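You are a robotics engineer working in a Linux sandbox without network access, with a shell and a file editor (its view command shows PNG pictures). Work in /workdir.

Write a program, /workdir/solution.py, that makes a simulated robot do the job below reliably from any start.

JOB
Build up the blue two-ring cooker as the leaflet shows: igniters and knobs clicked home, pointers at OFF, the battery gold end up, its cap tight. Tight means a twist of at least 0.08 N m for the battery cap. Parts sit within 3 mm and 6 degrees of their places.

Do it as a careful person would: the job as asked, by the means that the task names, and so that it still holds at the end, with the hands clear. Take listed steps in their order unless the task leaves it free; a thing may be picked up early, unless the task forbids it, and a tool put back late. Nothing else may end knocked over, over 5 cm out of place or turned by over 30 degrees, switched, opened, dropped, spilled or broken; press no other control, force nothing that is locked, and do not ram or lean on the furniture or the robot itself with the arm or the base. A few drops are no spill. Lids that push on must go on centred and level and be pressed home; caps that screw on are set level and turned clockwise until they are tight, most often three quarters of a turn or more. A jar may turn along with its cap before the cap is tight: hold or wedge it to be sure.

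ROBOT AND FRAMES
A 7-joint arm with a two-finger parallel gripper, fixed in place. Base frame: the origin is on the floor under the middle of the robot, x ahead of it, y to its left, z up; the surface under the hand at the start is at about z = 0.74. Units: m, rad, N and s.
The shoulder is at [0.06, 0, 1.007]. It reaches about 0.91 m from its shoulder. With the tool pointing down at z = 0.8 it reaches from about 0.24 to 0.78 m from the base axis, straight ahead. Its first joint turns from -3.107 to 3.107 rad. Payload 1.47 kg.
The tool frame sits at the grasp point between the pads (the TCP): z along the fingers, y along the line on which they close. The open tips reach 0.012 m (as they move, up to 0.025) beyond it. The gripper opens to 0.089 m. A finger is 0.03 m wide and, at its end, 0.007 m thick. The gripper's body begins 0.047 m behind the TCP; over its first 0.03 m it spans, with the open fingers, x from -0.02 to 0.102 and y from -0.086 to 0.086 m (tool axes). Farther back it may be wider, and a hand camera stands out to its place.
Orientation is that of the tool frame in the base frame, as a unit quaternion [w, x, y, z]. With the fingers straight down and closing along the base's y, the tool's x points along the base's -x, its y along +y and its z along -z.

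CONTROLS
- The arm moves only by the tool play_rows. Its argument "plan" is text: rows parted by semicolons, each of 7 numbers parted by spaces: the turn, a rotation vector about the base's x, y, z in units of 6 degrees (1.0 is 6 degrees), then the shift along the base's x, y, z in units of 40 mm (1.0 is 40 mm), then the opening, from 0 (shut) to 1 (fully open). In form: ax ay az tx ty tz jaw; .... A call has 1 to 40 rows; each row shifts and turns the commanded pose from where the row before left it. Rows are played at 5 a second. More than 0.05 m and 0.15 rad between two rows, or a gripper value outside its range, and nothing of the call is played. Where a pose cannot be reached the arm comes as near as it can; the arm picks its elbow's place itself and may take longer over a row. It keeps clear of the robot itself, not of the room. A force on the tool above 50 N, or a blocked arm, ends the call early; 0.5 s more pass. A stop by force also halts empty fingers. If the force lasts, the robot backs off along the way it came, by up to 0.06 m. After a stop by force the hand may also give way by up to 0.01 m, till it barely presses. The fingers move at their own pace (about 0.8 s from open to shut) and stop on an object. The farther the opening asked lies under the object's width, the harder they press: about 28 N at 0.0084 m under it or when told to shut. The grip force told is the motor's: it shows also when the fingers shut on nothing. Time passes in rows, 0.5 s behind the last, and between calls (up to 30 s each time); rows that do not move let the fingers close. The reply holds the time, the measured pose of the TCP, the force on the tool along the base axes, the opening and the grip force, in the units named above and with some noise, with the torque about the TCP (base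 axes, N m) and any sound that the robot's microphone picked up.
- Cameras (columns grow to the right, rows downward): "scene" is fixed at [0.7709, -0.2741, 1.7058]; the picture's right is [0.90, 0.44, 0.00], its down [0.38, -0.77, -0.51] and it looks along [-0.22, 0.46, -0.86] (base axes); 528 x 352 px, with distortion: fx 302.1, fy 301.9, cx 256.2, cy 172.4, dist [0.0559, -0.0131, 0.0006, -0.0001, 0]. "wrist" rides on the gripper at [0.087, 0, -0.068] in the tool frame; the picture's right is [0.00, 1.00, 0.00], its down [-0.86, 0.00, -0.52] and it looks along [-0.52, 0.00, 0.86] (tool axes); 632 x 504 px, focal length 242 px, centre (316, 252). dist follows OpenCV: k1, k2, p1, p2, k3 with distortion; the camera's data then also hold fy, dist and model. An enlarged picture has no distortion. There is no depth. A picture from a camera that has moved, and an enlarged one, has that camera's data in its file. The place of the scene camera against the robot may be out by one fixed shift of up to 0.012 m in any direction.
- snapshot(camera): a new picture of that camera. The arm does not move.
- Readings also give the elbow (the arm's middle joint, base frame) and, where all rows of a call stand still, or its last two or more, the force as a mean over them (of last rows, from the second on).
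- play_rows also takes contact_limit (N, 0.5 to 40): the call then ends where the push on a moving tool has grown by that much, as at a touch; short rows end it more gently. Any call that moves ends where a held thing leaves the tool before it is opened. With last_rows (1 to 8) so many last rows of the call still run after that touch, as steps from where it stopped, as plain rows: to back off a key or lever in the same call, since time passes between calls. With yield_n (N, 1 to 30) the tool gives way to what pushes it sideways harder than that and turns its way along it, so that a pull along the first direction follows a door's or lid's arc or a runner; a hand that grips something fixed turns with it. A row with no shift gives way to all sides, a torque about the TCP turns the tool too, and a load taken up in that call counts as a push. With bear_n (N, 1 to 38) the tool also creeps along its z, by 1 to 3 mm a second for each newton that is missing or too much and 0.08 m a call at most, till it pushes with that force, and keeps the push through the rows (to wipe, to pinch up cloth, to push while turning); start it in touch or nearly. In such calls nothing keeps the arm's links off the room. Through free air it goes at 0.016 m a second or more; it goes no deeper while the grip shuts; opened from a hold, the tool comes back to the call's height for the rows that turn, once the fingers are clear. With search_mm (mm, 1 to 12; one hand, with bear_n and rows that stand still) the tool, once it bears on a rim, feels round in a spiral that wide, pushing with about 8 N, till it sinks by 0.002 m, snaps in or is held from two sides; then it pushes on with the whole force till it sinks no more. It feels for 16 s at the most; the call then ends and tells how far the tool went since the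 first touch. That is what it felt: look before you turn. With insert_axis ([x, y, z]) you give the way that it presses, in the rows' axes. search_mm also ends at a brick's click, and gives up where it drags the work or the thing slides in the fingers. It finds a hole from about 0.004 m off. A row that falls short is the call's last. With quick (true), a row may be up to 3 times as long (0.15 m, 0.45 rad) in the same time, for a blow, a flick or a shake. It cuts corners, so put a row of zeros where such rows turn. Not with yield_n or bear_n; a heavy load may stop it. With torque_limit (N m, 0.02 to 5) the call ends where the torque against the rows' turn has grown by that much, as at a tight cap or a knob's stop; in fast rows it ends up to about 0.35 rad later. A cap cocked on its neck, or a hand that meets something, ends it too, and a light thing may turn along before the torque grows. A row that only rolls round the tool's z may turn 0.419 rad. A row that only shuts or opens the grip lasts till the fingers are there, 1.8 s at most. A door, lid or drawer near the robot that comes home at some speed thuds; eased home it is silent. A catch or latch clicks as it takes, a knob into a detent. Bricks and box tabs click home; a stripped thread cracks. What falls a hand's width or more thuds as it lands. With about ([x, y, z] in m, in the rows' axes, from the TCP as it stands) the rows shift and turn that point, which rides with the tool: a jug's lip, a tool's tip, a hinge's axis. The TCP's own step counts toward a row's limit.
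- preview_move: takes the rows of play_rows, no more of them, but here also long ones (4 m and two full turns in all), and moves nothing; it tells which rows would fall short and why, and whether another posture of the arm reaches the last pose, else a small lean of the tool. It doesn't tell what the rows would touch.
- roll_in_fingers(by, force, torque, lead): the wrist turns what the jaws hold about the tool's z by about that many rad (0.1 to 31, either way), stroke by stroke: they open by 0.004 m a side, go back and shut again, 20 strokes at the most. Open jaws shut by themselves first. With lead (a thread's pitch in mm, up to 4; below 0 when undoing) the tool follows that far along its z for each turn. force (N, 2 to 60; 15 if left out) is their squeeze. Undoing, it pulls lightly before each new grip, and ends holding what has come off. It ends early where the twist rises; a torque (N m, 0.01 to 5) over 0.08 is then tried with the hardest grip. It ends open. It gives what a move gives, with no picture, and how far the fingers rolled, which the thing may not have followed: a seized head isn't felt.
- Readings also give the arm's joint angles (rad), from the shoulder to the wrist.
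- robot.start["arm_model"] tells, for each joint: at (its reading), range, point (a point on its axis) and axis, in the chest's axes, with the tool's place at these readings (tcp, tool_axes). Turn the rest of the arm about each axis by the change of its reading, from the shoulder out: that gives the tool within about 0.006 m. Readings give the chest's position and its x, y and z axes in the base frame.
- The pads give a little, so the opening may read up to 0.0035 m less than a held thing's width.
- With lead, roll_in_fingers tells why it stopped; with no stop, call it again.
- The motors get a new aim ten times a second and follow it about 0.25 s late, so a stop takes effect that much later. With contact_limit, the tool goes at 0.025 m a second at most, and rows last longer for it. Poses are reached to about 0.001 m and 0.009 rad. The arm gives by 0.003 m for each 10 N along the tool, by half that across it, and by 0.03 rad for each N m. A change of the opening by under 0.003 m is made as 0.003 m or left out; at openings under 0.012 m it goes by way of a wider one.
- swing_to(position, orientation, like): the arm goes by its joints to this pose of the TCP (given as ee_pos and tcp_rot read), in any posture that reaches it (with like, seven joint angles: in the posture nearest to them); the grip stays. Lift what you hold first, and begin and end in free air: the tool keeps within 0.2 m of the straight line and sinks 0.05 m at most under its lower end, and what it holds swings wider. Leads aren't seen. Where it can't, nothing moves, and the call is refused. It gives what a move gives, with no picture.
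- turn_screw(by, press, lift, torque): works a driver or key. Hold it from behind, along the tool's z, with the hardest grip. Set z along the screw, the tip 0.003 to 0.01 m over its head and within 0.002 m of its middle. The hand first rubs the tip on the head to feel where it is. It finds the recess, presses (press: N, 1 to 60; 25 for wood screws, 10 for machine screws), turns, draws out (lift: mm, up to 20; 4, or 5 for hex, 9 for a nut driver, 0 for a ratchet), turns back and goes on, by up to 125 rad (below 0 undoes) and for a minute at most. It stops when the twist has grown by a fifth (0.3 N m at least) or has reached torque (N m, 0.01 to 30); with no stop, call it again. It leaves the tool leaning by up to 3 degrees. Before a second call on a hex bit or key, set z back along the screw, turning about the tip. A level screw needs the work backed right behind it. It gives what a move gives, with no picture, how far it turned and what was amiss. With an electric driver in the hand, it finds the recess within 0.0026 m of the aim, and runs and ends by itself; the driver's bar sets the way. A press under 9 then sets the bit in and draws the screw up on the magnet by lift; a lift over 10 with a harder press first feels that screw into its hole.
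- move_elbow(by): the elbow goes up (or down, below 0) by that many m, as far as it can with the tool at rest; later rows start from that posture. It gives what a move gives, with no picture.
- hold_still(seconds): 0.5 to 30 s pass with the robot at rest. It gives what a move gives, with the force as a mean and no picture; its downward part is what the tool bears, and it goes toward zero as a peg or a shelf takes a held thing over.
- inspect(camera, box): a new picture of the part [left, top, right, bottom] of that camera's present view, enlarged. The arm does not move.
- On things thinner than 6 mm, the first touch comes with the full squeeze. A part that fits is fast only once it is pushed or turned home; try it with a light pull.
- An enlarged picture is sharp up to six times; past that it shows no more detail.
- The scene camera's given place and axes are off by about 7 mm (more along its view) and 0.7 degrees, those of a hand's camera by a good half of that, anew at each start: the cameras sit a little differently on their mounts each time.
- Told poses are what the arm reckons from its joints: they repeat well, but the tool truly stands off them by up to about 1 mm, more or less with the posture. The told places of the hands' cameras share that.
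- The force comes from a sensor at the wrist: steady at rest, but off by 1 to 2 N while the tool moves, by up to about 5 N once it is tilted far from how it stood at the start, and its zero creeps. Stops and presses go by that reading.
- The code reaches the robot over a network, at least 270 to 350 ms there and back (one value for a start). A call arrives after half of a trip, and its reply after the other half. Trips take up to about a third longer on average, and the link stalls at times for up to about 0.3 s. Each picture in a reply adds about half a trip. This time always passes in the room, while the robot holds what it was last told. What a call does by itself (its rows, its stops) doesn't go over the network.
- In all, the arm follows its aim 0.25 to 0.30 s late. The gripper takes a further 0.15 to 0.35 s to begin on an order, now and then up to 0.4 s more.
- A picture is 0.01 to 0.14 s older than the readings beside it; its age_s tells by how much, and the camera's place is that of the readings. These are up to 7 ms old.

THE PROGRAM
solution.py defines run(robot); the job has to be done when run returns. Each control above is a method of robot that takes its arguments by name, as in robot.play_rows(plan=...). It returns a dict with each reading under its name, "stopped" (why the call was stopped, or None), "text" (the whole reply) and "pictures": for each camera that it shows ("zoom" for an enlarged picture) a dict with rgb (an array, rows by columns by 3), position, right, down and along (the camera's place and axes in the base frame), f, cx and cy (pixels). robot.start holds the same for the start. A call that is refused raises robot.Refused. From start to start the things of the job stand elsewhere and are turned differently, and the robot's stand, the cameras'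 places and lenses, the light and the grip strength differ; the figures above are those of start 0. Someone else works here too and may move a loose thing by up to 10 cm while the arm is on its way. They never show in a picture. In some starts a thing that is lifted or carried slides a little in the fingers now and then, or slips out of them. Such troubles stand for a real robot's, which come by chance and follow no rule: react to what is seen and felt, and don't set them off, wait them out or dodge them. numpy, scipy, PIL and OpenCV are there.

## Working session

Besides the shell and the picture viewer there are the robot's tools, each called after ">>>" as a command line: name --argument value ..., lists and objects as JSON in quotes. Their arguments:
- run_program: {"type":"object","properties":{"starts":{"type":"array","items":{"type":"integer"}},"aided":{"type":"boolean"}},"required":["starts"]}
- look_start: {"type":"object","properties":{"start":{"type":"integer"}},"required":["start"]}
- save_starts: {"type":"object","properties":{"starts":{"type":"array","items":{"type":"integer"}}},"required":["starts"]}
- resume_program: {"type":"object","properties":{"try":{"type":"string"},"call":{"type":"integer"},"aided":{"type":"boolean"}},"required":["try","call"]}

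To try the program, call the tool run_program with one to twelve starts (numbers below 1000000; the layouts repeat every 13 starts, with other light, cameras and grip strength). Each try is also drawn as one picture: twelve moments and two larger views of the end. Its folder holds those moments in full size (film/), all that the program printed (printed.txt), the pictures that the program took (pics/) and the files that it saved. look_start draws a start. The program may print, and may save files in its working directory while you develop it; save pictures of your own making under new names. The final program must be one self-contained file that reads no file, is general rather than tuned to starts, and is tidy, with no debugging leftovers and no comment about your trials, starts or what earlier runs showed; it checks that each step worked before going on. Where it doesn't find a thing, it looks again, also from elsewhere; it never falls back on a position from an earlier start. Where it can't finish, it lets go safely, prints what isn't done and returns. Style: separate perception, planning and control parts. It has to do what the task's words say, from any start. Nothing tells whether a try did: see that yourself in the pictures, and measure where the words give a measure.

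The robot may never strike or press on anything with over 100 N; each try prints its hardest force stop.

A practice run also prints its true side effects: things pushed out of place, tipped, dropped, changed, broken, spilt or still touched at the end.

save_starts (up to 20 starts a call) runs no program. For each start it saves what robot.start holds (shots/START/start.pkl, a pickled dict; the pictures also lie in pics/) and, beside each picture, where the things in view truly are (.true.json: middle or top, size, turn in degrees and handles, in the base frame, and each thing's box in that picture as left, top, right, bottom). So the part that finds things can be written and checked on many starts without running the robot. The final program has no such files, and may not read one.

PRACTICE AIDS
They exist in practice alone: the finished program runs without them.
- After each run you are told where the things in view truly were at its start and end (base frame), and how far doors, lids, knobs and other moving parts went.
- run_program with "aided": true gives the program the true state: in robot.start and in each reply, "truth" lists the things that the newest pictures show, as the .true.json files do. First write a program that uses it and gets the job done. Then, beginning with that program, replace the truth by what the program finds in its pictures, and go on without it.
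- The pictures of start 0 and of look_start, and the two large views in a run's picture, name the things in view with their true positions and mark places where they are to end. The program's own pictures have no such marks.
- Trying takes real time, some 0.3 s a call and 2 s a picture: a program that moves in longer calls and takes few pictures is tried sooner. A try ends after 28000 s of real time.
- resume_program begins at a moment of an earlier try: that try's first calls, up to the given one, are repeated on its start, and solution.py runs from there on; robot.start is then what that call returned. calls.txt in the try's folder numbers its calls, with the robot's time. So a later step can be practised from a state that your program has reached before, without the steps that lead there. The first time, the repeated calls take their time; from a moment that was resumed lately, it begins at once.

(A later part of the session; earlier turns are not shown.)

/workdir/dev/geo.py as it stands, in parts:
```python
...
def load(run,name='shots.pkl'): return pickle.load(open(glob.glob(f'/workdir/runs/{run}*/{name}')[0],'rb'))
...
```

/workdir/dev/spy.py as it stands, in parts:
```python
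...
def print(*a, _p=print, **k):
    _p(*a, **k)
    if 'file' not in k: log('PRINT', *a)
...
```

```bash
cd /workdir; cat src/40_control.py src/50_workplace.py
```

```text
# ======================================================================================
# Control
# ======================================================================================

class Arm:
    """Moves the tool along poses, works the gripper and takes pictures."""

    ROW_SHIFT, ROW_TURN, ROWS_PER_CALL = 0.04, 6 * DEG, 40
    GIVE = 0.3 * MM  # by which the arm gives for each newton

    def __init__(self, robot):
        self.robot = robot
        self.jaw = 1.0
        self.clicks = 0
        self._read(robot.start)
        self.idle_force = self.force
        self.told_mount = inverse(self.tool) @ View(robot.start["pictures"]["wrist"]).told
        self.lens = View(robot.start["pictures"]["wrist"])
        self.correction = np.eye(4)

    @property
    def mount(self):
        return self.told_mount @ self.correction

    def _read(self, reply):
        self.reply = reply
        self.tool = pose(reply["ee_pos"], Rotation.from_quat(np.roll(reply["tcp_rot"], -1)).as_matrix())
        self.joints = np.array(reply["joint angles"])
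        self.force = np.array(reply["ft_force"])
        self.gap = reply["finger_gap"]
        self.clicks += any(sound in str(reply.get("heard")) for sound in ("snap", "click"))
        return reply

    def _rows(self, path, stride):
        rows, last = [], self.tool
        for frame in path:
            shift, twist = frame[:3, 3] - last[:3, 3], turn_vector(frame[:3, :3] @ last[:3, :3].T)
            count = int(max(np.linalg.norm(shift) / stride, np.linalg.norm(twist) / 0.13)) + 1
            if np.linalg.norm(shift) + np.linalg.norm(twist) > 1e-5:
                rows += [np.r_[twist / self.ROW_TURN, shift / self.ROW_SHIFT] / count] * count
            last = frame
        return rows

    def _plan(self, rows):
        return "; ".join(" ".join(f"{value:.5f}" for value in (*row, self.jaw)) for row in rows)

    def follow(self, path, stride=0.04, rest=0, **options):
        """Plays the poses, then `rest` rows that stand still; gives why it was stopped, or None."""
        rows = self._rows(path, stride) + [np.zeros(6)] * rest
        for first in range(0, len(rows), self.ROWS_PER_CALL):
            reply = self._read(self.robot.play_rows(plan=self._plan(rows[first:first + self.ROWS_PER_CALL]), **options))
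            if reply["stopped"]:
                return reply["stopped"]
        return None

    def step(self, shift, rows=1, **options):
        """Shifts the pose that the arm is told to hold, whatever it gives under a load, and lets it come to rest."""
        plan = self._plan([np.r_[0, 0, 0, shift / self.ROW_SHIFT / rows]] * rows + [np.zeros(6)] * 2)
        return self._read(self.robot.play_rows(plan=plan, **options))["stopped"]

    def creep(self, goal, limit=3.0):
        """Goes straight to the pose, the last stretch slowly; tells whether it ended at a touch."""
        way = goal[:3, 3] - self.tool[:3, 3]
        if np.linalg.norm(way) > 12 * MM:
            if self.follow([shifted(goal, -8 * MM * unit(way))], 5 * MM, rest=1, contact_limit=limit + 1):
                return True
        return self.follow([goal], 1.3 * MM, rest=1, contact_limit=limit) is not None

    def settle(self, goal):
        """Brings the tool as close to a pose in free air as it gets."""
        for _ in range(3):
            if self.miss(goal) > 0.55 * MM:
                self.follow([goal], 5 * MM, rest=2)

    def open_to(self, gap):
        self.jaw = min(1.0, gap / Hand.OPEN)
        self.follow([], rest=2)

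    def push_down(self, force, way):
        """Presses straight down with up to that force, till it has sunk by `way` or hears a click, and eases off."""
        start, clicks, told = self.tool[:3, 3], self.clicks, np.zeros(3)
        for _ in range(30):
            push = self.force - self.idle_force
            left = way - (start[2] - self.tool[2, 3])
            log('   bear', push, round((start[2] - self.tool[2, 3]) * 1000, 1))  #DEV
            if push[2] > force - 1.5 or left < 0.3 * MM or self.clicks > clicks:
                break
            down = np.clip(min((force - push[2]) * self.GIVE, left), 0.7 * MM, 2.5 * MM)
            shift = np.r_[np.clip(0.7 * self.GIVE * push[:2], -1.5 * MM, 1.5 * MM), -down]
            told += shift
            if self.step(shift):
                return
        if np.linalg.norm(self.force - self.idle_force) > 2.0:
            self.step(self.tool[:3, 3] - start - told, 3)

    def tare(self):
        """Takes the present reading as that of a tool which touches nothing."""
        self.follow([], rest=2)
        self.idle_force = self.force

    def can_follow(self, path):
        """Asks the robot whether it would reach every pose."""
        step = len(path) // self.ROWS_PER_CALL + 1
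        frames = [self.tool, *path[::-1][::step][::-1]]
        rows = [np.r_[turn_vector(b[:3, :3] @ a[:3, :3].T) / self.ROW_TURN, (b[:3, 3] - a[:3, 3]) / self.ROW_SHIFT]
                for a, b in zip(frames, frames[1:])]
        try:
            return "every row is in reach" in self.robot.preview_move(plan=self._plan(rows))["text"]
        except self.robot.Refused:
            return False

    def swing(self, goal, joints):
        """Goes to the pose by the joints; False where the robot finds no way."""
        quaternion = np.roll(Rotation.from_matrix(goal[:3, :3]).as_quat(), 1)
        try:
            self._read(self.robot.swing_to(position=goal[:3, 3].tolist(), orientation=quaternion.tolist(),
                                           like=joints.tolist()))
        except self.robot.Refused:
            return False
        return True

    def miss(self, goal):
        """How far the tool is from a pose, with a degree counted as a millimetre."""
        twist = turn_vector(goal[:3, :3] @ self.tool[:3, :3].T)
        return max(np.linalg.norm(goal[:3, 3] - self.tool[:3, 3]), np.linalg.norm(twist) / DEG * MM)

    def snapshot(self, camera):
        picture = self.robot.snapshot(camera=camera)["pictures"][camera]
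        return View(picture, self.correction if camera == "wrist" else None)

    def close_up(self, point, width):
        """An enlarged picture from the hand's camera that is about that wide at the point."""
        self.lens.camera = self.tool @ self.mount
        half = np.clip(width / 2 / self.lens.pixel_size(point) / self.lens.size[0], 1 / 12, 1 / 2) * self.lens.size
        middle = np.clip(self.lens.project(point), half, self.lens.size - half)
        box = [int(round(value)) for value in (*(middle - half), *(middle + half))]
        picture = self.robot.inspect(camera="wrist", box=box)["pictures"]["zoom"]
        return View(picture, self.correction, self.told_mount, self.gap)


# ======================================================================================
# The job
# ======================================================================================

@dataclass(eq=False)
class Part:
    """A part and its last known pose; `sure` once close pictures have borne it out."""

    kind: Kind
    frame: np.ndarray
    sure: bool = False
    fitted: bool = False

    @property
    def middle(self):
        return self.kind.middle(self.frame)


class Workplace:
    """What is known of the table, and the moves that carry the hand and its camera over it."""

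    SAFE_HEIGHT = 1.0
    CALIBRATION_VIEWS = (((0, -10), -90, 50, 0.21, 90), ((0, -10), 180, 55, 0.25, 180), ((0, -10), 0, 55, 0.25, 0),
                         ((-109, -10), -90, 75, 0.15, -90), ((60, -10), 90, 75, 0.15, 90))
    SURVEY_SPOTS = ((-420, 190), (-270, 170), (-420, -30), (-260, -40), (-90, -70), (90, -70), (260, -40), (420, -30),
                    (270, 170), (420, 190))

    def __init__(self, robot):
        self.arm = Arm(robot)
        self.kinematics = Kinematics(robot.start)
        self.start_views = [View(robot.start["pictures"][camera]) for camera in ("wrist", "scene")]
        self.cooker = None
        self.parts = []
        self.overview = []
        self.held = None
        self.load = np.zeros((0, 3))

    def terrain(self, without=None):
        things = [(part.kind.shape, part.frame) for part in self.parts if part not in (without, self.held)]
        return Terrain(self.cooker, things)

    def space(self, without=None):
        return Space(self.kinematics, self.terrain(without))

    def cooker_direction(self, azimuth, rise=0):
        return self.cooker[:3, :3] @ direction_at(azimuth * DEG, rise * DEG)

    def travel(self, goal, joints, space):
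        """Takes the tool to the pose over all that is in the way; False where the robot can't get there."""
        arm = self.arm
        riders = np.vstack([Hand.outer_points(round(arm.gap, 3)), self.load])
        path = space.way(arm.tool, arm.joints, goal, joints, riders)
        if arm.can_follow(path):
            arm.follow(path, rest=1)
        if arm.miss(goal) > 8 * MM or abs(arm.joints - joints).max() > 1.0:
            return self.swing_over(goal, joints)
        return True

    def go_to(self, goal):
        space = self.space()
        return self.travel(goal, space.postures(goal[None])[0][0], space)

    def swing_over(self, goal, joints):
        """Goes up, swings by the joints into a posture like the given one, and comes down."""
        arm = self.arm
        for height in (self.SAFE_HEIGHT, self.SAFE_HEIGHT - 0.07):
            above = shifted(goal, Z * max(0, height - goal[2, 3]))
            (above_joints,), (reached,) = self.kinematics.solve(above[None], joints)
            if reached:
                arm.follow([shifted(arm.tool, Z * max(0, height - arm.tool[2, 3]))])
                if arm.swing(above, above_joints) and arm.can_follow([goal]):
                    arm.follow([goal], rest=1)
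                    return arm.miss(goal) < 8 * MM
        return False

    def look(self, point, width, distance, wish, heading=np.zeros(3), at=None):
        """An enlarged picture of the point, or of the part `at` it, from the best place that the arm gets to."""
        space, sight = self.space(), self.terrain(at)

        def costs(directions):
            return wish(directions) + 3.0 * sight.hides(point + distance * directions, point + 2 * MM * Z, 2)

        for goal, joints in space.lookouts(point, distance, self.arm.mount, self.arm.joints, costs, heading)[:4]:
            self.arm.jaw = 1.0
            if self.travel(goal, joints, space):
                return self.arm.close_up(point, width)
        return None

    def find_cooker(self):
        """Looks down on the blue patches of the first pictures, then all over the table, for the panel's dots."""
        spots = [spot for spot in map(blue_spot, self.start_views) if spot is not None]
        spots += [0.5 * level_direction(azimuth) + Z * (TABLE_HEIGHT - TABLE_LEVEL)
                  for azimuth in (0, 0.7, -0.7, 1.4, -1.4)]
        for spot in spots:
            for _ in range(2):
                outward = unit((spot - self.kinematics.shoulder) * [1, 1, 0])
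                rotation = turn(Z * np.arctan2(-outward[1], -outward[0])) @ FINGERS_DOWN
                goal = pose(spot + 0.22 * Z - 0.07 * outward, rotation)
                if not self.swing_over(goal, self.kinematics.solve(goal[None])[0][0]):
                    break
                view = self.arm.close_up(spot, 0.4)
                self.cooker = cooker_from_dots(view)
                if self.cooker is not None:
                    return view
                spot = blue_spot(self.arm.snapshot("wrist"))
                if spot is None:
                    break
        raise Trouble("the cooker was not found")

    def calibrate(self, first_view):
        """Finds the cooker's exact pose and the error of the camera's mount from the dots, seen from all sides."""
        sightings = sighted_dots(first_view, self.cooker, 8 * MM)
        for attempt in range(3):
            for (x, y), azimuth, rise, distance, heading in self.CALIBRATION_VIEWS:
                wanted = self.cooker_direction(azimuth + 35 * attempt, rise)
                view = self.look(apply(self.cooker, [x * MM, y * MM, 0]), 1.35 * distance, distance,
                                 lambda directions: 2 * angle_between(directions, wanted),
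                                 0.5 * self.cooker_direction(heading))
                if view is not None:
                    sightings += sighted_dots(view, self.cooker, 12 * MM)
            cooker, correction, misses = adjust_cooker(sightings, self.cooker, np.eye(4), 5 * MM)
            if np.sum(misses < MM) >= 17:
                self.cooker, self.arm.correction = cooker, correction
                log('calibrated', len(misses), np.median(misses) * 1000, correction[:3, 3] * 1000, cooker[:3, 3] * 1000)  #DEV
                return
        raise Trouble("the dots on the cooker's panel were not seen well enough")

    def survey_views(self):
        views = []
        for x, y in self.SURVEY_SPOTS:
            wanted = self.cooker_direction(np.degrees(np.arctan2(y - 90, x / 2)), 78)
            views.append(self.look(apply(self.cooker, [x * MM, y * MM, BOARD_LEVEL]), 0.38, 0.28,
                                   lambda directions: 2 * angle_between(directions, wanted)))
        return [view for view in views if view is not None]

    def survey(self):
        """Notes where each part seems to be."""
        self.overview = self.survey_views()
        for kind in KINDS:
            matches = find_parts(kind, kind.count, self.overview, self.terrain(), SEARCH_OUTLINE)
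            self.parts += [Part(kind, match.frame) for match in matches[:kind.count]]

    def close_ups(self, part, count=2):
        """Pictures of a part from different sides."""
        size, views = part.kind.shape.size, []

        def wish(directions):
            apart = [angle_between(directions, view.eye - part.middle) for view in views]
            return abs(angle_between(directions, Z) - 30 * DEG) + sum(2 * np.maximum(0, 55 * DEG - a) for a in apart)

        for _ in range(count):
            view = self.look(part.middle, 1.3 * size + 35 * MM, 0.15 + 0.4 * size, wish, at=part)
            if view is not None:
                views.append(view)
        return views

    def measure(self, part):
        """Takes a close look at a part and corrects its pose; False if it is not there."""
        kind, terrain, views = part.kind, self.terrain(part), self.close_ups(part)
        if not views:
            return False
        match = locate(kind, views, part.middle, 10 * MM, terrain, hint=part.frame)
        log('measure', kind.name, 'e %.2f c %.2f' % (match.edges, match.colours), 'moved', (kind.middle(match.frame) - part.middle) * 1000, truth_error(kind, match.frame))  #DEV
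        part.sure = match.edges > 0.38
        if part.sure:
            part.frame = kind.squared(match.frame, self.cooker)
        return part.sure

    def find(self, part):
        """Measures a part; if it has gone, looks for it nearby and then all over the table."""
        if self.measure(part):
            return
        last_seen, ruled_out = part.middle, []
        place = apply(inverse(self.cooker), last_seen)[:2]
        nearby = np.clip([place - 0.14, place + 0.14], *SEARCH_OUTLINE)
        for area in (nearby, SEARCH_OUTLINE):
            views = self.wide_views(last_seen) if area is nearby else self.survey_views()
            for match in find_parts(part.kind, 1, views, self.terrain(part), area, True, ruled_out)[:3]:
                part.frame = match.frame
                if self.measure(part):
                    return
                ruled_out.append(part.middle)
        raise Trouble(f"the {part.kind.name} was not found")

    def wide_views(self, point):
        views = []
        for azimuth in (-90, 30, 150):
            wanted = self.cooker_direction(azimuth, 72)
            views.append(self.look(point, 0.38, 0.28, lambda directions: 2 * angle_between(directions, wanted)))
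        return [view for view in views if view is not None]
```

```bash
cd /workdir; cat src/60_job.py dev/spy.py
```

```text
class OutOfReach(Trouble):
    """The robot would not go to a pose that was planned for it."""


class Assembly:
    """Carries the parts to their seats, one line of the leaflet after the other."""

    TRIES = 9
    HOVER = 28 * MM

    def __init__(self, workplace):
        self.site, self.arm = workplace, workplace.arm
        self.grasp, self.width = None, 0.0

    def seat_of(self, step):
        return replace(step.seat, frame=self.site.cooker @ step.seat.frame)

    def fit(self, step):
        site, seat, refused = self.site, self.seat_of(step), []
        part = next(part for part in site.parts if part.kind is step.kind and not part.fitted)
        for _ in range(self.TRIES):
            try:
                site.find(part)
                move = Planner(site.space(part), part.kind).first_move(part.frame, seat, refused)
                if move is None:
                    raise Trouble("no way to take it was found")
                log('move', 'seat' if move.place is seat else 'rest', 'cost %.1f w %.0f tilt %.0f' % (move.cost, move.width * 1000, angle_between((part.frame @ move.grasp)[:3, 2], -Z) / DEG))  #DEV
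                self.take(part, move)
                if move.place is not seat:
                    self.set_down(part, move.place)
                    continue
                self.insert(part, step, seat)
                if step.clicks:
                    self.press(part, seat)
                if self.is_seated(part, seat):
                    part.fitted = True
                    return
            except OutOfReach:
                refused.append(part.frame @ move.grasp)
            except Trouble as trouble:
                print(f"{step.name}: {trouble}")
                self.let_go()
        raise Trouble(f"the {step.name} could not be fitted")

    def held_frame(self):
        return self.arm.tool @ inverse(self.grasp)

    def check_hold(self):
        """Notes where the held part is, and complains if it has left the fingers."""
        self.site.held.frame = self.held_frame()
        if self.arm.gap < 0.5 * self.width - 1.5 * MM:
            raise Trouble("the fingers are empty")

    def take(self, part, move):
        site, arm, kind = self.site, self.arm, part.kind
        goal = part.frame @ move.grasp
        arm.jaw = Hand.opening_for(move.width) / Hand.OPEN
        if not site.go_to(goal @ pose(-Z * Planner.HOVER)) or not arm.can_follow([goal]):
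            raise OutOfReach
        view = arm.close_up(part.middle, 1.3 * kind.shape.size + 25 * MM)
        cutout = Cutout(view, part.middle, 6 * MM, kind.shape)
        match = best_match(kind, [part.frame], [cutout], site.terrain(part), np.r_[1.5 * MM, 1.5 * MM, 0.2 * MM, [0.01] * 3])
        log('hover', 'e %.2f' % match.edges, 'shift', (kind.middle(match.frame) - part.middle) * 1000, truth_error(kind, match.frame))  #DEV
        if match.edges < 0.3:
            raise Trouble("it is no longer where it was")
        goal = match.frame @ move.grasp
        arm.tare()
        touched = arm.creep(goal)
        off = apply(inverse(goal), arm.tool[:3, 3])
        log('at grasp', touched, off * 1000, arm.force - arm.idle_force)  #DEV
        if np.linalg.norm(off) > 3 * MM:
            raise Trouble("the fingers met something on their way")
        arm.open_to(0)
        self.grasp, self.width = move.grasp @ pose(apply(inverse(goal), arm.tool[:3, 3]) * [1, 0, 1]), move.width
        log('gripped gap %.1f of %.1f' % (arm.gap * 1000, move.width * 1000), arm.force - arm.idle_force)  #DEV
        if not -5.5 * MM < arm.gap - move.width < 2 * MM:
            raise Trouble("the fingers did not close on it as they should")
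        site.held, site.load = part, apply(inverse(self.grasp), kind.shape.sparse[::3])
        arm.follow([shifted(arm.tool, 25 * MM * Z)], 6 * MM)
        self.check_hold()

    def hover_over(self, part, place, height):
        """Carries the part to above the place; gives the pose that it is to take there."""
        site, arm = self.site, self.arm
        for frame in Planner(site.space(), part.kind).put_downs(self.grasp, self.width, place)[:4]:
            goal = frame @ self.grasp
            arrived = site.go_to(shifted(goal, Z * height))
            self.check_hold()
            if arrived and arm.can_follow([goal]):
                return frame
        raise Trouble("the place can't be reached with that hold")

    def look_at_hold(self, part, view):
        """Corrects the grasp by a picture of the part in the fingers."""
        kind, frame = part.kind, view.tool @ inverse(self.grasp)
        cutout = Cutout(view, kind.middle(frame), 8 * MM, kind.shape)
        spread = np.array([1.5 * MM, 0.5 * MM, 1.5 * MM, 0.01, 0.02, 0.01])
        match = best_match(kind, [frame], [cutout], self.site.terrain(), spread, axes=view.tool[:3, :3])
        log('hold', 'e %.2f' % match.edges, 'shift(tool)', (kind.middle(match.frame) - kind.middle(frame)) @ view.tool[:3, :3] * 1000, 'turn', turn_vector(match.frame[:3, :3] @ frame[:3, :3].T) @ view.tool[:3, :3] / DEG, 'before', truth_error(kind, frame), 'after', truth_error(kind, match.frame))  #DEV
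        keep('hold', kind=KINDS.index(kind), frame=frame, found=match.frame, grasp=self.grasp, width=self.width)  #DEV
        self.grasp = inverse(match.frame) @ view.tool

    def look_at_fixture(self, part, step, view):
        """How far the picture shows the fixture beside its expected place."""
        shape, at = step.fixture
        frame = self.site.cooker @ pose(at)
        sight = Behind(self.site.terrain(), part.kind.shape, view.tool @ inverse(self.grasp))
        cutout = Cutout(view, apply(frame, shape.middle), 6 * MM, shape)
        found, _ = refine(shape, frame, [cutout], sight, np.r_[MM, MM, 0.05 * MM, [1e-4] * 3], 1.2 * MM)
        log('fixture', (found[:3, 3] - frame[:3, 3]) * 1000)  #DEV
        return found[:3, 3] - frame[:3, 3]

    def lowest_lift(self, goal):
        """How far the tool has to stay above the pose for the hand to touch nothing."""
        return max(0.0, 0.7 * MM - self.site.terrain().room(goal[None], Hand.closing_points(self.width), 0)[0])

    def set_down(self, part, place):
        arm, kind = self.arm, part.kind
        frame = self.hover_over(part, place, self.HOVER)
        self.look_at_hold(part, arm.close_up(kind.middle(self.held_frame()), 1.3 * kind.shape.size + 25 * MM))
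        goal = frame @ self.grasp
        arm.tare()
        arm.creep(shifted(goal, Z * (self.lowest_lift(goal) - 1.5 * MM)), 2.0)
        log('set down', (self.held_frame()[:3, 3] - frame[:3, 3]) * 1000, arm.force - arm.idle_force)  #DEV
        self.check_hold()
        self.let_go()

    def insert(self, part, step, seat):
        arm, kind = self.arm, part.kind
        frame = self.hover_over(part, seat, step.depth + self.HOVER)
        mouth = frame[:3, 3] + Z * step.depth
        view = arm.close_up((kind.middle(self.held_frame()) + mouth) / 2, 1.3 * kind.shape.size + 55 * MM)
        self.look_at_hold(part, view)
        frame = shifted(frame, self.look_at_fixture(part, step, view))
        goal = frame @ self.grasp
        entry = shifted(goal, Z * (step.depth + 4 * MM))
        arm.follow([entry], 5 * MM, rest=2, contact_limit=4)
        arm.settle(entry)
        arm.tare()
        lift = self.lowest_lift(goal)
        arm.creep(shifted(goal, Z * (lift or -1.5 * MM)), 4.0)
        log('inserted', (self.held_frame()[:3, 3] - frame[:3, 3]) * 1000, 'lift', lift * 1000, arm.force - arm.idle_force)  #DEV
        arm.push_down(12, arm.tool[2, 3] - goal[2, 3] - (lift or -8 * MM))
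        log('pushed', (self.held_frame()[:3, 3] - frame[:3, 3]) * 1000, arm.force - arm.idle_force)  #DEV
        self.check_hold()
        if step.screws:
            log(arm._read(arm.robot.roll_in_fingers(by=12, torque=0.12, lead=2))['text'])  #DEV
        self.let_go()

    def let_go(self):
        arm, site = self.arm, self.site
        arm.open_to(max(arm.gap, Hand.opening_for(self.width)))
        site.held, site.load = None, np.zeros((0, 3))
        arm.follow([shifted(arm.tool, 45 * MM * Z)], 8 * MM)

    def press(self, part, seat):
        site, arm = self.site, self.arm
        top = seat.frame[:3, 3] + Z * part.kind.shape.height
        tools = np.array([pose(top + Z * Hand.reach(0), rotation @ FINGERS_DOWN) for rotation in upright(around(12))])
        joints, costs = site.space().postures(tools, 0)
        tool = tools[np.argmin(costs + 0.06 * abs(joints - arm.joints).sum(1))]
        arm.jaw = 0.0
        site.go_to(shifted(tool, Z * 25 * MM))
        arm.settle(shifted(tool, Z * 15 * MM))
        arm.tare()
        arm.creep(shifted(tool, -Z * 8 * MM), 2.0)
        log('press touch', (arm.tool[:3, 3] - tool[:3, 3]) * 1000, arm.force - arm.idle_force)  #DEV
        arm.push_down(38, 15 * MM)
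        log('pressed', (arm.tool[:3, 3] - tool[:3, 3]) * 1000, arm.force - arm.idle_force, arm.clicks)  #DEV
        arm.follow([shifted(arm.tool, 30 * MM * Z)], 8 * MM)

    def is_seated(self, part, seat):
        kind, site = part.kind, self.site
        views, terrain = site.close_ups(part), site.terrain(part)
        cutouts = [Cutout(view, part.middle, 6 * MM, kind.shape) for view in views]
        match = best_match(kind, [part.frame], cutouts, terrain)
        off = kind.middle(match.frame) - kind.middle(seat.frame)
        log('seated?', 'e %.2f' % match.edges, off * 1000, 'tilt %.1f' % (angle_between(match.frame[:3, 2], Z) / DEG), truth_error(kind, match.frame), truth_error(kind, seat.frame))  #DEV
        keep('seated', kind=KINDS.index(kind), seat=seat.frame, found=match.frame)  #DEV
        part.frame = match.frame
        return True


def run(robot):
    site = Workplace(robot)
    site.calibrate(site.find_cooker())
    site.survey()
    assembly = Assembly(site)
    for step in leaflet_steps():
        assembly.fit(step)
import pickle, time, traceback
np.set_printoptions(precision=1, suppress=True, linewidth=200)
TRUE_NAMES = {'mixing tube': 'mixing tube', 'large crown': 'large burner crown', 'small crown': 'small burner crown', 'pan support': 'round pan support', 'battery': 'igniter battery', 'igniter': 'spark igniter', 'knob': 'control knob'}
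LOG = open('log.txt', 'w'); CALLS = open('replies.txt', 'w'); SPY = None; LAST = 99; RESUME = None
def log(*a): print(f'[{SPY.n}]', *[round(x, 2) if isinstance(x, float) else x for x in a], file=LOG, flush=True)
def truth_error(kind, frame):
    near = [t for t in SPY.truth or [] if t['name'] == TRUE_NAMES.get(kind.name, kind.name)]
    if not near: return ''
    m = apply(frame, Z * 12.85 * MM) if kind is IGNITER else kind.middle(frame)
    t = min(near, key=lambda t: np.linalg.norm(t['centre'] - m))
    return f"<est-true {(m - t['centre']) * 1000} tilt {angle_between(frame[:3, 2], Z) / DEG:.0f}/{t.get('tilt')}>"
KEPT = []; SUBSETS = None
def keep(tag, **k): KEPT.append(dict(k, tag=tag, n=max(SPY.pics), parts=[(KINDS.index(p.kind), p.frame, p is SPY.site.held) for p in SPY.site.parts]))
class Spy:
    def __init__(s, robot):
        s._r = robot; s.start = robot.start; s.Refused = robot.Refused; s.n = 0; s.truth = None; s.pics = {}
    def __getattr__(s, name):
        f = getattr(s._r, name)
        def call(**k):
            s.n += 1
            try: r = f(**k)
            except s.Refused as e: log('REFUSED', name, e); raise
            if r.get('pictures'): s.truth = r.get('truth')
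            for c, p in (r.get('pictures') or {}).items(): s.pics[s.n] = dict(pic=dict(p, rgb=None), truth=r.get('truth'), tool=s.site.arm.tool, gap=s.site.arm.gap)
            print(s.n, name, {a: b for a, b in k.items() if a != 'plan'}, k.get('plan', '').count(';') + 1, ' | '.join(r['text'].split('\n')), file=CALLS, flush=True)
            if r.get('stopped') and 'changed by as much' not in r['stopped']: log('STOP', name, r['stopped'])
            if name == 'swing_to': log('swing')
            if name == 'preview_move' and 'every row' not in r['text']: log('PREVIEW', r['text'][:160])
            for line in r['text'].split('\n'):
                if any(w in line for w in ('sound', 'click', 'thud', 'crack', 'heard')): log('SOUND', line[:200], [k for k in r if 'hear' in k or 'sound' in k])
            return r
        return call
def dump(site, done):
    state = dict(n=SPY.n, done=done, cooker=site.cooker, correction=site.arm.correction, mount=site.arm.told_mount, start=SPY.start, jaw=site.arm.jaw,
                 parts=[(KINDS.index(p.kind), p.frame, p.sure, p.fitted) for p in site.parts])
    pickle.dump(state, open(f'state{done}.pkl', 'wb'))
def print(*a, _p=print, **k):
    _p(*a, **k)
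    if 'file' not in k: log('PRINT', *a)
def run(robot):
    global SPY
    SPY = Spy(robot); done = 0; t0 = time.process_time()
    try:
        if RESUME:
            st = pickle.load(open(RESUME, 'rb')); SPY.start = st['start']; SPY.n = st['n']; done = st['done']
            site = SPY.site = Workplace(SPY); site.cooker = st['cooker']; site.arm.correction = st['correction']; site.arm.told_mount = st['mount']; site.arm.jaw = st['jaw']
            site.parts = [Part(KINDS[k], *r) for k, *r in st['parts']]; site.arm.follow([], rest=1)
        else:
            site = SPY.site = Workplace(SPY); site.calibrate(site.find_cooker()); site.survey()
        assembly = Assembly(site)
        last = LAST
        if SUBSETS: done, last = SUBSETS[int(round(site.cooker[0, 3] / .02) + round(site.cooker[1, 3] / .02)) % len(SUBSETS)]
        for i, step in list(enumerate(leaflet_steps()))[done:last]:
            dump(site, i); log('=====', i, step.name, 'clock', site.arm.reply['clock']); assembly.fit(step)
        dump(site, i + 1)
    except Exception:
        log(traceback.format_exc()); print(traceback.format_exc()[-200:])
    log('cpu', time.process_time() - t0); pickle.dump((SPY.pics, KEPT), open('pics.pkl', 'wb'))
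```

View /workdir/start0/pics/000_scene.png

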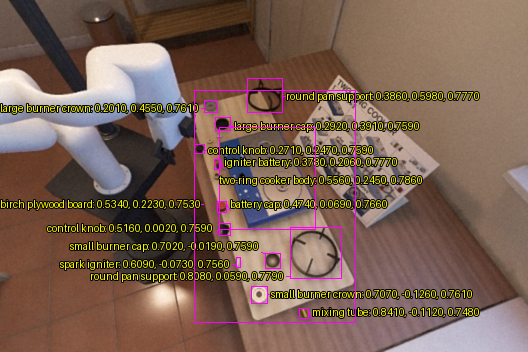

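```bash
cd /workdir; ls runs | tail -30; grep -h "roll_in" runs/012*/replies.txt | cut -c1-900 | head -3; grep -h "left the tool" runs/01[12]*/replies.txt | cut -c1-700 | head -2; cat shots/0/pics/000_scene.true.json 2>/dev/null | python3 -c "
import json,sys
d=json.load(sys.stdin)
for t in (d if isinstance(d,list) else d.get('things',d)): print(t)" | cut -c1-260
```

```text
002_start1
003_start1
004_start1
005_start1
006_start1
007_start1
008_start1
009_start0
010_start1
010_start10
010_start11
010_start12
010_start2
010_start3
010_start4
010_start5
010_start6
010_start7
010_start8
010_start9
011_start11
012_start1
012_start3
012_start4
012_start5
012_start6
012_start9
136 roll_in_fingers {'by': 12, 'torque': 0.12, 'lead': 2} 1 clock: 307.0 | ee_pos: [0.4587, 0.2881, 0.8397] | tcp_rot: [-0.003, -0.626, 0.78, 0.005] | ft_force: [0.1, -0.1, 0.2] | mean force: [0.0, -0.23, 0.18] | ft_torque: [0.02, 0.02, -0.01] | finger_gap: 0.0441 | grasp_force: 0.1 | joint angles: [0.719, 0.25, -0.101, 2.121, 0.049, 0.78, 2.375] | elbow: [0.1562, 0.0768, 1.2781] | chest position: [-0.0, -0.0001, 1.0069] | chest axes: [[1.0, 0.0, 0.0], [0.0, 1.0, 0.0], [0.0, 0.0, 1.0]] | fingers rolled: 12.008 | strokes: 5
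202 roll_in_fingers {'by': 12, 'torque': 0.12, 'lead': 2} 1 clock: 437.9 | ee_pos: [0.4577, 0.2887, 0.8375] | tcp_rot: [0.003, -0.625, 0.781, 0.0] | ft_force: [0.0, -0.1, -0.3] | mean force: [-0.07, -0.18, -0.38] | ft_torque: [0.01, 0.0, 0.0] | finger_gap: 0.0435 | grasp_force: 0.2 | joint angles: [0.686, 0.244, -0.061, 2.138, 0.023, 0.754, 2.403] | elbow: [0.1561, 0.0751, 1.2789] | chest position: [-0.0, 0.0, 1.0069] | chest axes: [[1.0, 0.0, 0.0], [0.0, 1.0, 0.0], [0.0, 0.0, 1.0]] | fingers rolled: 12.008 | strokes: 5
168 roll_in_fingers {'by': 12, 'torque': 0.12, 'lead': 2} 1 clock: 401.0 | ee_pos: [0.3769, -0.07, 0.8388] | tcp_rot: [-0.009, -0.513, 0.858, -0.003] | ft_force: [0.1, -0.1, 0.3] | mean force: [0.07, -0.06, 0.23] | ft_torque: [0.01, 0.01, 0.0] | finger_gap: 0.0435 | grasp_force: 0.0 | joint angles: [-0.7, -0.297, 0.517, 2.719, 0.197, 0.702, 1.709] | elbow: [0.045, 0.0472, 1.3012] | chest position: [0.0001, -0.0001, 1.007] | chest axes: [[1.0, 0.0, 0.0], [0.0, 1.0, 0.0], [0.0, 0.0, 1.0]] | fingers rolled: 12.008 | strokes: 5
398 play_rows {} 22 clock: 816.5 | ee_pos: [0.4195, 0.3839, 0.9449] | tcp_rot: [0.021, 0.494, 0.868, -0.049] | ft_force: [-0.7, 1.6, -0.4] | ft_torque: [-0.26, -0.07, 0.05] | finger_gap: 0.0 | grasp_force: 22.5 | joint angles: [0.714, 0.274, 0.147, 1.745, -0.106, 1.215, -1.206] | elbow: [0.1533, 0.0911, 1.275] | joints allow a turn about the tool's z of: [4.363, -1.92] | chest position: [-0.0003, 0.0001, 1.007] | chest axes: [[1.0, 0.0, 0.0001], [0.0, 1.0, 0.0], [-0.0001, 0.0, 1.0]] | stopped in row 9: the held thing left the tool; the commanded pose is now the measured one
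{'name': 'large burner crown', 'centre': [0.201, 0.455, 0.761], 'size': [0.058, 0.058, 0.018], 'yaw': 47.0, 'tilt': 0, 'foot_top_z': [0.752, 0.77], 'box': [204, 100, 217, 112]}
{'name': 'large burner cap', 'centre': [0.292, 0.391, 0.759], 'size': [0.058, 0.058, 0.014], 'yaw': -45.0, 'tilt': 0, 'foot_top_z': [0.752, 0.766], 'box': [215, 117, 230, 130]}
{'name': 'round pan support', 'centre': [0.386, 0.598, 0.777], 'size': [0.146, 0.146, 0.055], 'yaw': -90.0, 'tilt': 8, 'foot_top_z': [0.736, 0.819], 'box': [247, 78, 282, 112]}
{'name': 'mixing tube', 'centre': [0.841, -0.112, 0.748], 'size': [0.016, 0.016, 0.022], 'yaw': -134.0, 'tilt': 90, 'foot_top_z': [0.736, 0.759], 'box': [299, 308, 308, 318]}
{'name': 'small burner crown', 'centre': [0.707, -0.126, 0.761], 'size': [0.044, 0.044, 0.018], 'yaw': 22.0, 'tilt': 0, 'foot_top_z': [0.752, 0.77], 'box': [251, 286, 267, 303]}
{'name': 'small burner cap', 'centre': [0.702, -0.019, 0.759], 'size': [0.044, 0.044, 0.014], 'yaw': -45.0, 'tilt': 0, 'foot_top_z': [0.752, 0.766], 'box': [265, 253, 280, 268]}
{'name': 'round pan support', 'centre': [0.808, 0.059, 0.779], 'size': [0.146, 0.146, 0.055], 'yaw': -45.0, 'tilt': 0, 'foot_top_z': [0.752, 0.807], 'box': [290, 227, 341, 278]}
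{'name': 'igniter battery', 'centre': [0.378, 0.206, 0.777], 'size': [0.014, 0.014, 0.05], 'yaw': -119.0, 'tilt': 0, 'foot_top_z': [0.752, 0.802], 'box': [214, 159, 220, 169]}
{'name': 'spark igniter', 'centre': [0.315, 0.333, 0.756], 'size': [0.009, 0.009, 0.026], 'yaw': 117.0, 'tilt': 90, 'foot_top_z': [0.751, 0.762]}
{'name': 'control knob', 'centre': [0.271, 0.247, 0.759], 'size': [0.034, 0.034, 0.022], 'yaw': 100.0, 'tilt': 41, 'foot_top_z': [0.735, 0.783], 'box': [194, 144, 204, 153]}
{'name': 'spark igniter', 'centre': [0.609, -0.073, 0.756], 'size': [0.009, 0.009, 0.026], 'yaw': 20.0, 'tilt': 90, 'foot_top_z': [0.751, 0.762], 'box': [236, 257, 240, 267]}
{'name': 'control knob', 'centre': [0.516, 0.002, 0.759], 'size': [0.034, 0.034, 0.022], 'yaw': -151.0, 'tilt': 41, 'foot_top_z': [0.738, 0.781], 'box': [219, 223, 230, 235]}
{'name': 'battery cap', 'centre': [0.474, 0.069, 0.766], 'size': [0.03, 0.03, 0.027], 'yaw': -90.0, 'tilt': 0, 'foot_top_z': [0.752, 0.779], 'box': [217, 201, 226, 212]}
{'name': 'two-ring cooker body', 'centre': [0.556, 0.245, 0.786], 'size': [0.344, 0.248, 0.069], 'yaw': -45.0, 'tilt': 0, 'foot_top_z': [0.752, 0.821], 'box': [219, 127, 315, 229]}
{'name': 'birch plywood board', 'centre': [0.534, 0.223, 0.753], 'size': [0.86, 0.32, 0.026], 'yaw': -45.0, 'tilt': 0, 'foot_top_z': [0.74, 0.766], 'box': [194, 90, 355, 322]}
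```

```bash
cd /workdir; grep -l "roll_in" runs/012*/replies.txt; for s in 4 5 6; do grep -n "roll_in" runs/012_start$s/calls.txt | cut -c1-200; done; sed -n 130,138p runs/012_start6/calls.txt | cut -c1-160; grep -A22 "battery cap clock" runs/012_start6/log.txt | cut -c1-220 | grep -v "^clock\|^ee_pos"
```

```text
runs/012_start4/replies.txt
runs/012_start5/replies.txt
runs/012_start6/replies.txt
136:136 307.0 s roll_in_fingers
202:202 437.9 s roll_in_fingers
168:168 401.0 s roll_in_fingers
130 267.4 s play_rows
131 267.8 s preview_move
132 270.3 s play_rows
133 270.6 s inspect
134 271.3 s preview_move
135 278.6 s play_rows
136 278.9 s inspect
137 279.6 s preview_move
138 284.5 s play_rows
[136] ===== 11 battery cap clock 278.6
[143] measure battery cap e 0.72 c 0.88 moved [-0.1 -0.8  1.4] <est-true [ 0.6 -0.7  0.3] tilt 0/0>
[143] move seat cost 1.6 w 29 tilt 0
[148] hover e 0.68 shift [-0.3  0.  -0.1] <est-true [ 0.3 -0.7  0.2] tilt 0/0>
[151] at grasp False [-0.5  0.2 -0.5] [-0.1  0.4  0.1]
[152] gripped gap 28.4 of 29.2 [-0.1  0.3  0.2]
[157] hold e 0.59 shift(tool) [-0.6  0.1  0.1] turn [-0.2  0.2 -0. ] before <est-true [0.9 0.3 0.6] tilt 0/1> after <est-true [1.4 0.7 0.5] tilt 0/1>
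[157] fixture [ 0.3  0.4 -0. ]
[163] inserted [-0.5  0.4  6.1] lift 0.0 [0.2 0.1 0.2]
[163]    bear [0.2 0.1 0.2] 0.0
[164]    bear [-2.1  0.9  5.5] 0.0
[165]    bear [-3.4 -0.3 10. ] 0.1
[166]    bear [-3.   1.6 12. ] 0.1
[167] pushed [-0.5  0.4  6. ] [0.2 0.1 0.5]
[168] clock: 401.0
tcp_rot: [-0.009, -0.513, 0.858, -0.003]
ft_force: [0.1, -0.1, 0.3]
mean force: [0.07, -0.06, 0.23]
ft_torque: [0.01, 0.01, 0.0]
finger_gap: 0.0435
grasp_force: 0.0
joint angles: [-0.7, -0.297, 0.517, 2.719, 0.197, 0.702, 1.709]
```

```bash
cd /workdir; grep -A3 "^strokes" runs/012_start6/log.txt | cut -c1-250; cp solution.py /tmp/sol_dev_backup.py; cat > solution.py <<'EOF'
def run(robot):
    def show(r):
        print({k: v for k, v in r.items() if k not in ('text','pictures','truth','joint angles','elbow','chest position','chest axes')})
        print('   TEXT', r['text'].split('\n')[-5:])
    for i in range(3):
        r = robot.roll_in_fingers(by=12, torque=0.12, lead=2); show(r)
    r = robot.roll_in_fingers(by=3, torque=0.2, lead=2); show(r)
    robot.inspect(camera='wrist', box=[216,200,416,360])
    r = robot.play_rows(plan='0 0 0 0 0 0 0; 0 0 0 0 0 0 0; 0 0 0 0 0 0 0; 0 0 0 0 0 0 0'); show(r)
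    r = robot.play_rows(plan='; '.join(['0 0 -0.3 0 0 0 0']*12), torque_limit=0.15); show(r)
    r = robot.play_rows(plan='0 0 0 0 0 0 0; 0 0 0 0 0 0 0; 0 0 0 0 0 0 0; 0 0 0 0 0 0 0'); show(r)
    r = robot.play_rows(plan='0 0 0 0 0 0 0.6; 0 0 0 0 0 0 0.6; 0 0 0 0 0 1 0.6'); show(r)
EOF
```

```text
strokes: 5
[176] seated? e 0.76 [-0.5 -0.2  2.7] tilt 0.4 <est-true [ 0.1 -0.4  0.7] tilt 0/0> <est-true [ 0.6 -0.2 -2. ] tilt 0/0>
[176] ===== 12 left knob clock 411.3
[183] swing
```

>>> resume_program --try "012_start6" --call 168 --aided true

```text
start 6: the program ran to its end; ended at 461 s after 9 calls; force stops 0; side effects: none; picture: runs/013_start6/film.png
truly, at the start (base frame, m): mixing tube middle [0.266, 0.126, 0.751], turned -92.0 degrees; large burner crown middle [0.343, 0.332, 0.761], turned 6.0 degrees; large burner cap middle [0.383, 0.22, 0.759], turned -90.0 degrees; round pan support middle [0.517, 0.262, 0.779], turned 77.0 degrees; mixing tube middle [0.309, -0.432, 0.763], turned -113.0 degrees; small burner crown middle [0.304, -0.511, 0.755], turned -72.0 degrees; small burner cap middle [0.417, -0.349, 0.759], turned -94.0 degrees; round pan support middle [0.548, -0.43, 0.779], turned 72.0 degrees; igniter battery middle [0.244, -0.01, 0.747], turned -89.0 degrees; spark igniter middle [0.319, 0.202, 0.756], turned 77.0 degrees; control knob middle [0.304, 0.048, 0.763], turned 31.0 degrees; spark igniter middle [0.351, -0.334, 0.756], turned -28.0 degrees; control knob middle [0.3, -0.215, 0.763], turned -65.0 degrees; battery cap middle [0.3, -0.13, 0.766], turned -90.0 degrees
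truly, at the end (base frame, m): mixing tube middle [0.266, 0.126, 0.751], turned -92.0 degrees; large burner crown middle [0.343, 0.332, 0.761], turned 6.0 degrees; large burner cap middle [0.383, 0.22, 0.759], turned -90.0 degrees; round pan support middle [0.517, 0.262, 0.779], turned 77.0 degrees; small burner cap middle [0.417, -0.349, 0.759], turned -94.0 degrees; round pan support middle [0.548, -0.43, 0.779], turned 72.0 degrees; spark igniter middle [0.319, 0.202, 0.756], turned 77.0 degrees; control knob middle [0.304, 0.048, 0.763], turned 31.0 degrees; spark igniter middle [0.351, -0.334, 0.756], turned -28.0 degrees; control knob middle [0.3, -0.215, 0.763], turned -65.0 degrees; battery cap middle [0.377, -0.07, 0.824], turned 106.0 degrees; two-ring cooker body middle [0.466, -0.07, 0.786], turned -90.0 degrees; birch plywood board middle [0.435, -0.07, 0.753], turned -90.0 degrees; leaflet middle [0.726, -0.066, 0.873], turned -95.0 degrees
0.0694, 0.8393], 'tcp_rot': [-0.008, -0.238, 0.971, 0.0], 'ft_force': [0.5, -0.1, 0.2], 'mean force': [0.46, -0.04, 0.27], 'ft_torque': [0.11, 0.12, 0.1], 'finger_gap': 0.0293, 'grasp_force': 28.1, "joints allow a turn about the tool's z of": [1.396, -5.585]}
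   TEXT ['joint angles: [-0.768, -0.3, 0.581, 2.709, 0.239, 0.716, 2.269]', 'elbow: [0.048, 0.0521, 1.2999]', "joints allow a turn about the tool's z of: [1.396, -5.585]", 'chest position: [0.0001, -0.0001, 1.007]', 'chest axes: [[1.0, 0.0, 0.0], [0.0, 1.0, 0.0], [0.0, 0.0, 1.0]]']
{'stopped': 'stopped in row 4: the torque grew by the amount asked; the commanded pose is now the measured one', 'clock': 456.6, 'ee_pos': [0.3781, -0.0694, 0.8392], 'tcp_rot': [-0.007, -0.214, 0.977, -0.001], 'ft_force': [0.7, 0.2, 0.4], 'ft_torque': [-0.03, 0.02, -0.07], 'finger_gap': 0.0293, 'grasp_force': 27.8, "joints allow a turn about the tool's z of": [1.396, -5.585], 'stopped in row 4': 'the torque grew by the amount asked; the commanded pose is now the measured one'}
   TEXT ['elbow: [0.0478, 0.053, 1.3]', "joints allow a turn about the tool's z of: [1.396, -5.585]", 'chest position: [0.0001, -0.0001, 1.007]', 'chest axes: [[1.0, 0.0, 0.0], [0.0, 1.0, 0.0], [0.0, 0.0, 1.0]]', 'stopped in row 4: the torque grew by the amount asked; the commanded pose is now the measured one']
{'stopped': None, 'clock': 458.3, 'ee_pos': [0.378, -0.0693, 0.8392], 'tcp_rot': [-0.007, -0.217, 0.976, -0.003], 'ft_force': [0.5, 0.4, 0.4], 'mean force': [0.64, 0.21, 0.36], 'ft_torque': [-0.14, -0.04, 0.04], 'finger_gap': 0.0293, 'grasp_force': 27.6, "joints allow a turn about the tool's z of": [1.396, -5.585]}
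   TEXT ['joint angles: [-0.773, -0.305, 0.59, 2.712, 0.241, 0.709, 2.314]', 'elbow: [0.047, 0.0531, 1.3001]', "joints allow a turn about the tool's z of: [1.396, -5.585]", 'chest position: [0.0001, -0.0001, 1.007]', 'chest axes: [[1.0, 0.0, 0.0], [0.0, 1.0, 0.0], [0.0, 0.0, 1.0]]']
{'stopped': None, 'clock': 460.4, 'ee_pos': [0.3777, -0.069, 0.8788], 'tcp_rot': [-0.008, -0.217, 0.976, 0.0], 'ft_force': [0.3, 0.2, 0.6], 'ft_torque': [-0.01, 0.04, 0.0], 'finger_gap': 0.0532, 'grasp_force': 0.1, "joints allow a turn about the tool's z of": [1.396, -6.283]}
   TEXT ['joint angles: [-0.75, -0.41, 0.543, 2.658, 0.264, 0.873, 2.283]', 'elbow: [0.0228, 0.0711, 1.294]', "joints allow a turn about the tool's z of: [1.396, -6.283]", 'chest position: [0.0001, -0.0001, 1.007]', 'chest axes: [[1.0, 0.0, 0.0], [0.0, 1.0, 0.0], [0.0, 0.0, 1.0]]']
```

```bash
cd /workdir; cut -c1-700 runs/013_start6/printed.txt | grep -v "^   TEXT" | head -5; grep "^   TEXT" runs/013_start6/printed.txt | head -4 | cut -c1-500; ls runs/013_start6 runs/013_start6/pics
```

```text
{'stopped': 'the twist at the wrist rose to the torque asked for', 'clock': 414.1, 'ee_pos': [0.3769, -0.0701, 0.8388], 'tcp_rot': [-0.01, -0.33, 0.944, -0.001], 'ft_force': [0.3, 0.0, 0.0], 'mean force': [0.3, 0.06, 0.07], 'ft_torque': [-0.01, 0.04, 0.01], 'finger_gap': 0.0435, 'grasp_force': 0.1, 'fingers rolled': 0.175, 'strokes': 2}
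{'stopped': 'the twist at the wrist rose to the torque asked for', 'clock': 426.6, 'ee_pos': [0.377, -0.07, 0.8389], 'tcp_rot': [-0.009, -0.315, 0.949, -0.002], 'ft_force': [0.1, 0.1, 0.1], 'mean force': [0.18, 0.07, 0.01], 'ft_torque': [-0.02, 0.01, 0.01], 'finger_gap': 0.044, 'grasp_force': 0.2, 'fingers rolled': 0.017, 'strokes': 2}
{'stopped': 'the twist at the wrist rose to the torque asked for', 'clock': 439.3, 'ee_pos': [0.3778, -0.0694, 0.8391], 'tcp_rot': [-0.009, -0.287, 0.958, -0.003], 'ft_force': [0.3, -0.1, 0.1], 'mean force': [0.61, 0.19, 0.02], 'ft_torque': [0.0, 0.04, 0.0], 'finger_gap': 0.0435, 'grasp_force': 0.1, 'fingers rolled': 0.017, 'strokes': 2}
{'stopped': 'the twist at the wrist rose to the torque asked for', 'clock': 452.3, 'ee_pos': [0.3779, -0.0694, 0.8393], 'tcp_rot': [-0.008, -0.238, 0.971, -0.002], 'ft_force': [0.4, -0.1, 0.1], 'mean force': [0.66, 0.08, 0.11], 'ft_torque': [0.01, 0.05, 0.0], 'finger_gap': 0.0433, 'grasp_force': 0.0, 'fingers rolled': 0.017, 'strokes': 2}
{'stopped': None, 'clock': 455.2, 'ee_pos': [0.3779, -0.0694, 0.8393], 'tcp_rot': [-0.008, -0.238, 0.971, 0.0], 'ft_force': [0.5, -0.1, 0.2], 'mean force': [0.46, -0.04, 0.27], 'ft_torque': [0.11, 0.12, 0.1], 'finger_gap': 0.0293, 'grasp_force': 28.1, "joints allow a turn about the tool's z of": [1.396, -5.585]}
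   TEXT ['chest position: [0.0001, -0.0001, 1.007]', 'chest axes: [[1.0, 0.0, 0.0], [0.0, 1.0, 0.0], [0.0, 0.0, 1.0]]', 'fingers rolled: 0.175', 'strokes: 2', 'stopped: the twist at the wrist rose to the torque asked for']
   TEXT ['chest position: [0.0001, -0.0001, 1.007]', 'chest axes: [[1.0, 0.0, 0.0], [0.0, 1.0, 0.0], [0.0, 0.0, 1.0]]', 'fingers rolled: 0.017', 'strokes: 2', 'stopped: the twist at the wrist rose to the torque asked for']
   TEXT ['chest position: [0.0001, -0.0001, 1.007]', 'chest axes: [[1.0, 0.0, 0.0], [0.0, 1.0, 0.0], [0.0, 0.0, 1.0]]', 'fingers rolled: 0.017', 'strokes: 2', 'stopped: the twist at the wrist rose to the torque asked for']
   TEXT ['chest position: [0.0001, -0.0001, 1.007]', 'chest axes: [[1.0, 0.0, 0.0], [0.0, 1.0, 0.0], [0.0, 0.0, 1.0]]', 'fingers rolled: 0.017', 'strokes: 2', 'stopped: the twist at the wrist rose to the torque asked for']
runs/013_start6:
calls.txt
film
film.png
pics
printed.txt
solution.py

runs/013_start6/pics:
207_zoom.json
207_zoom.png
```

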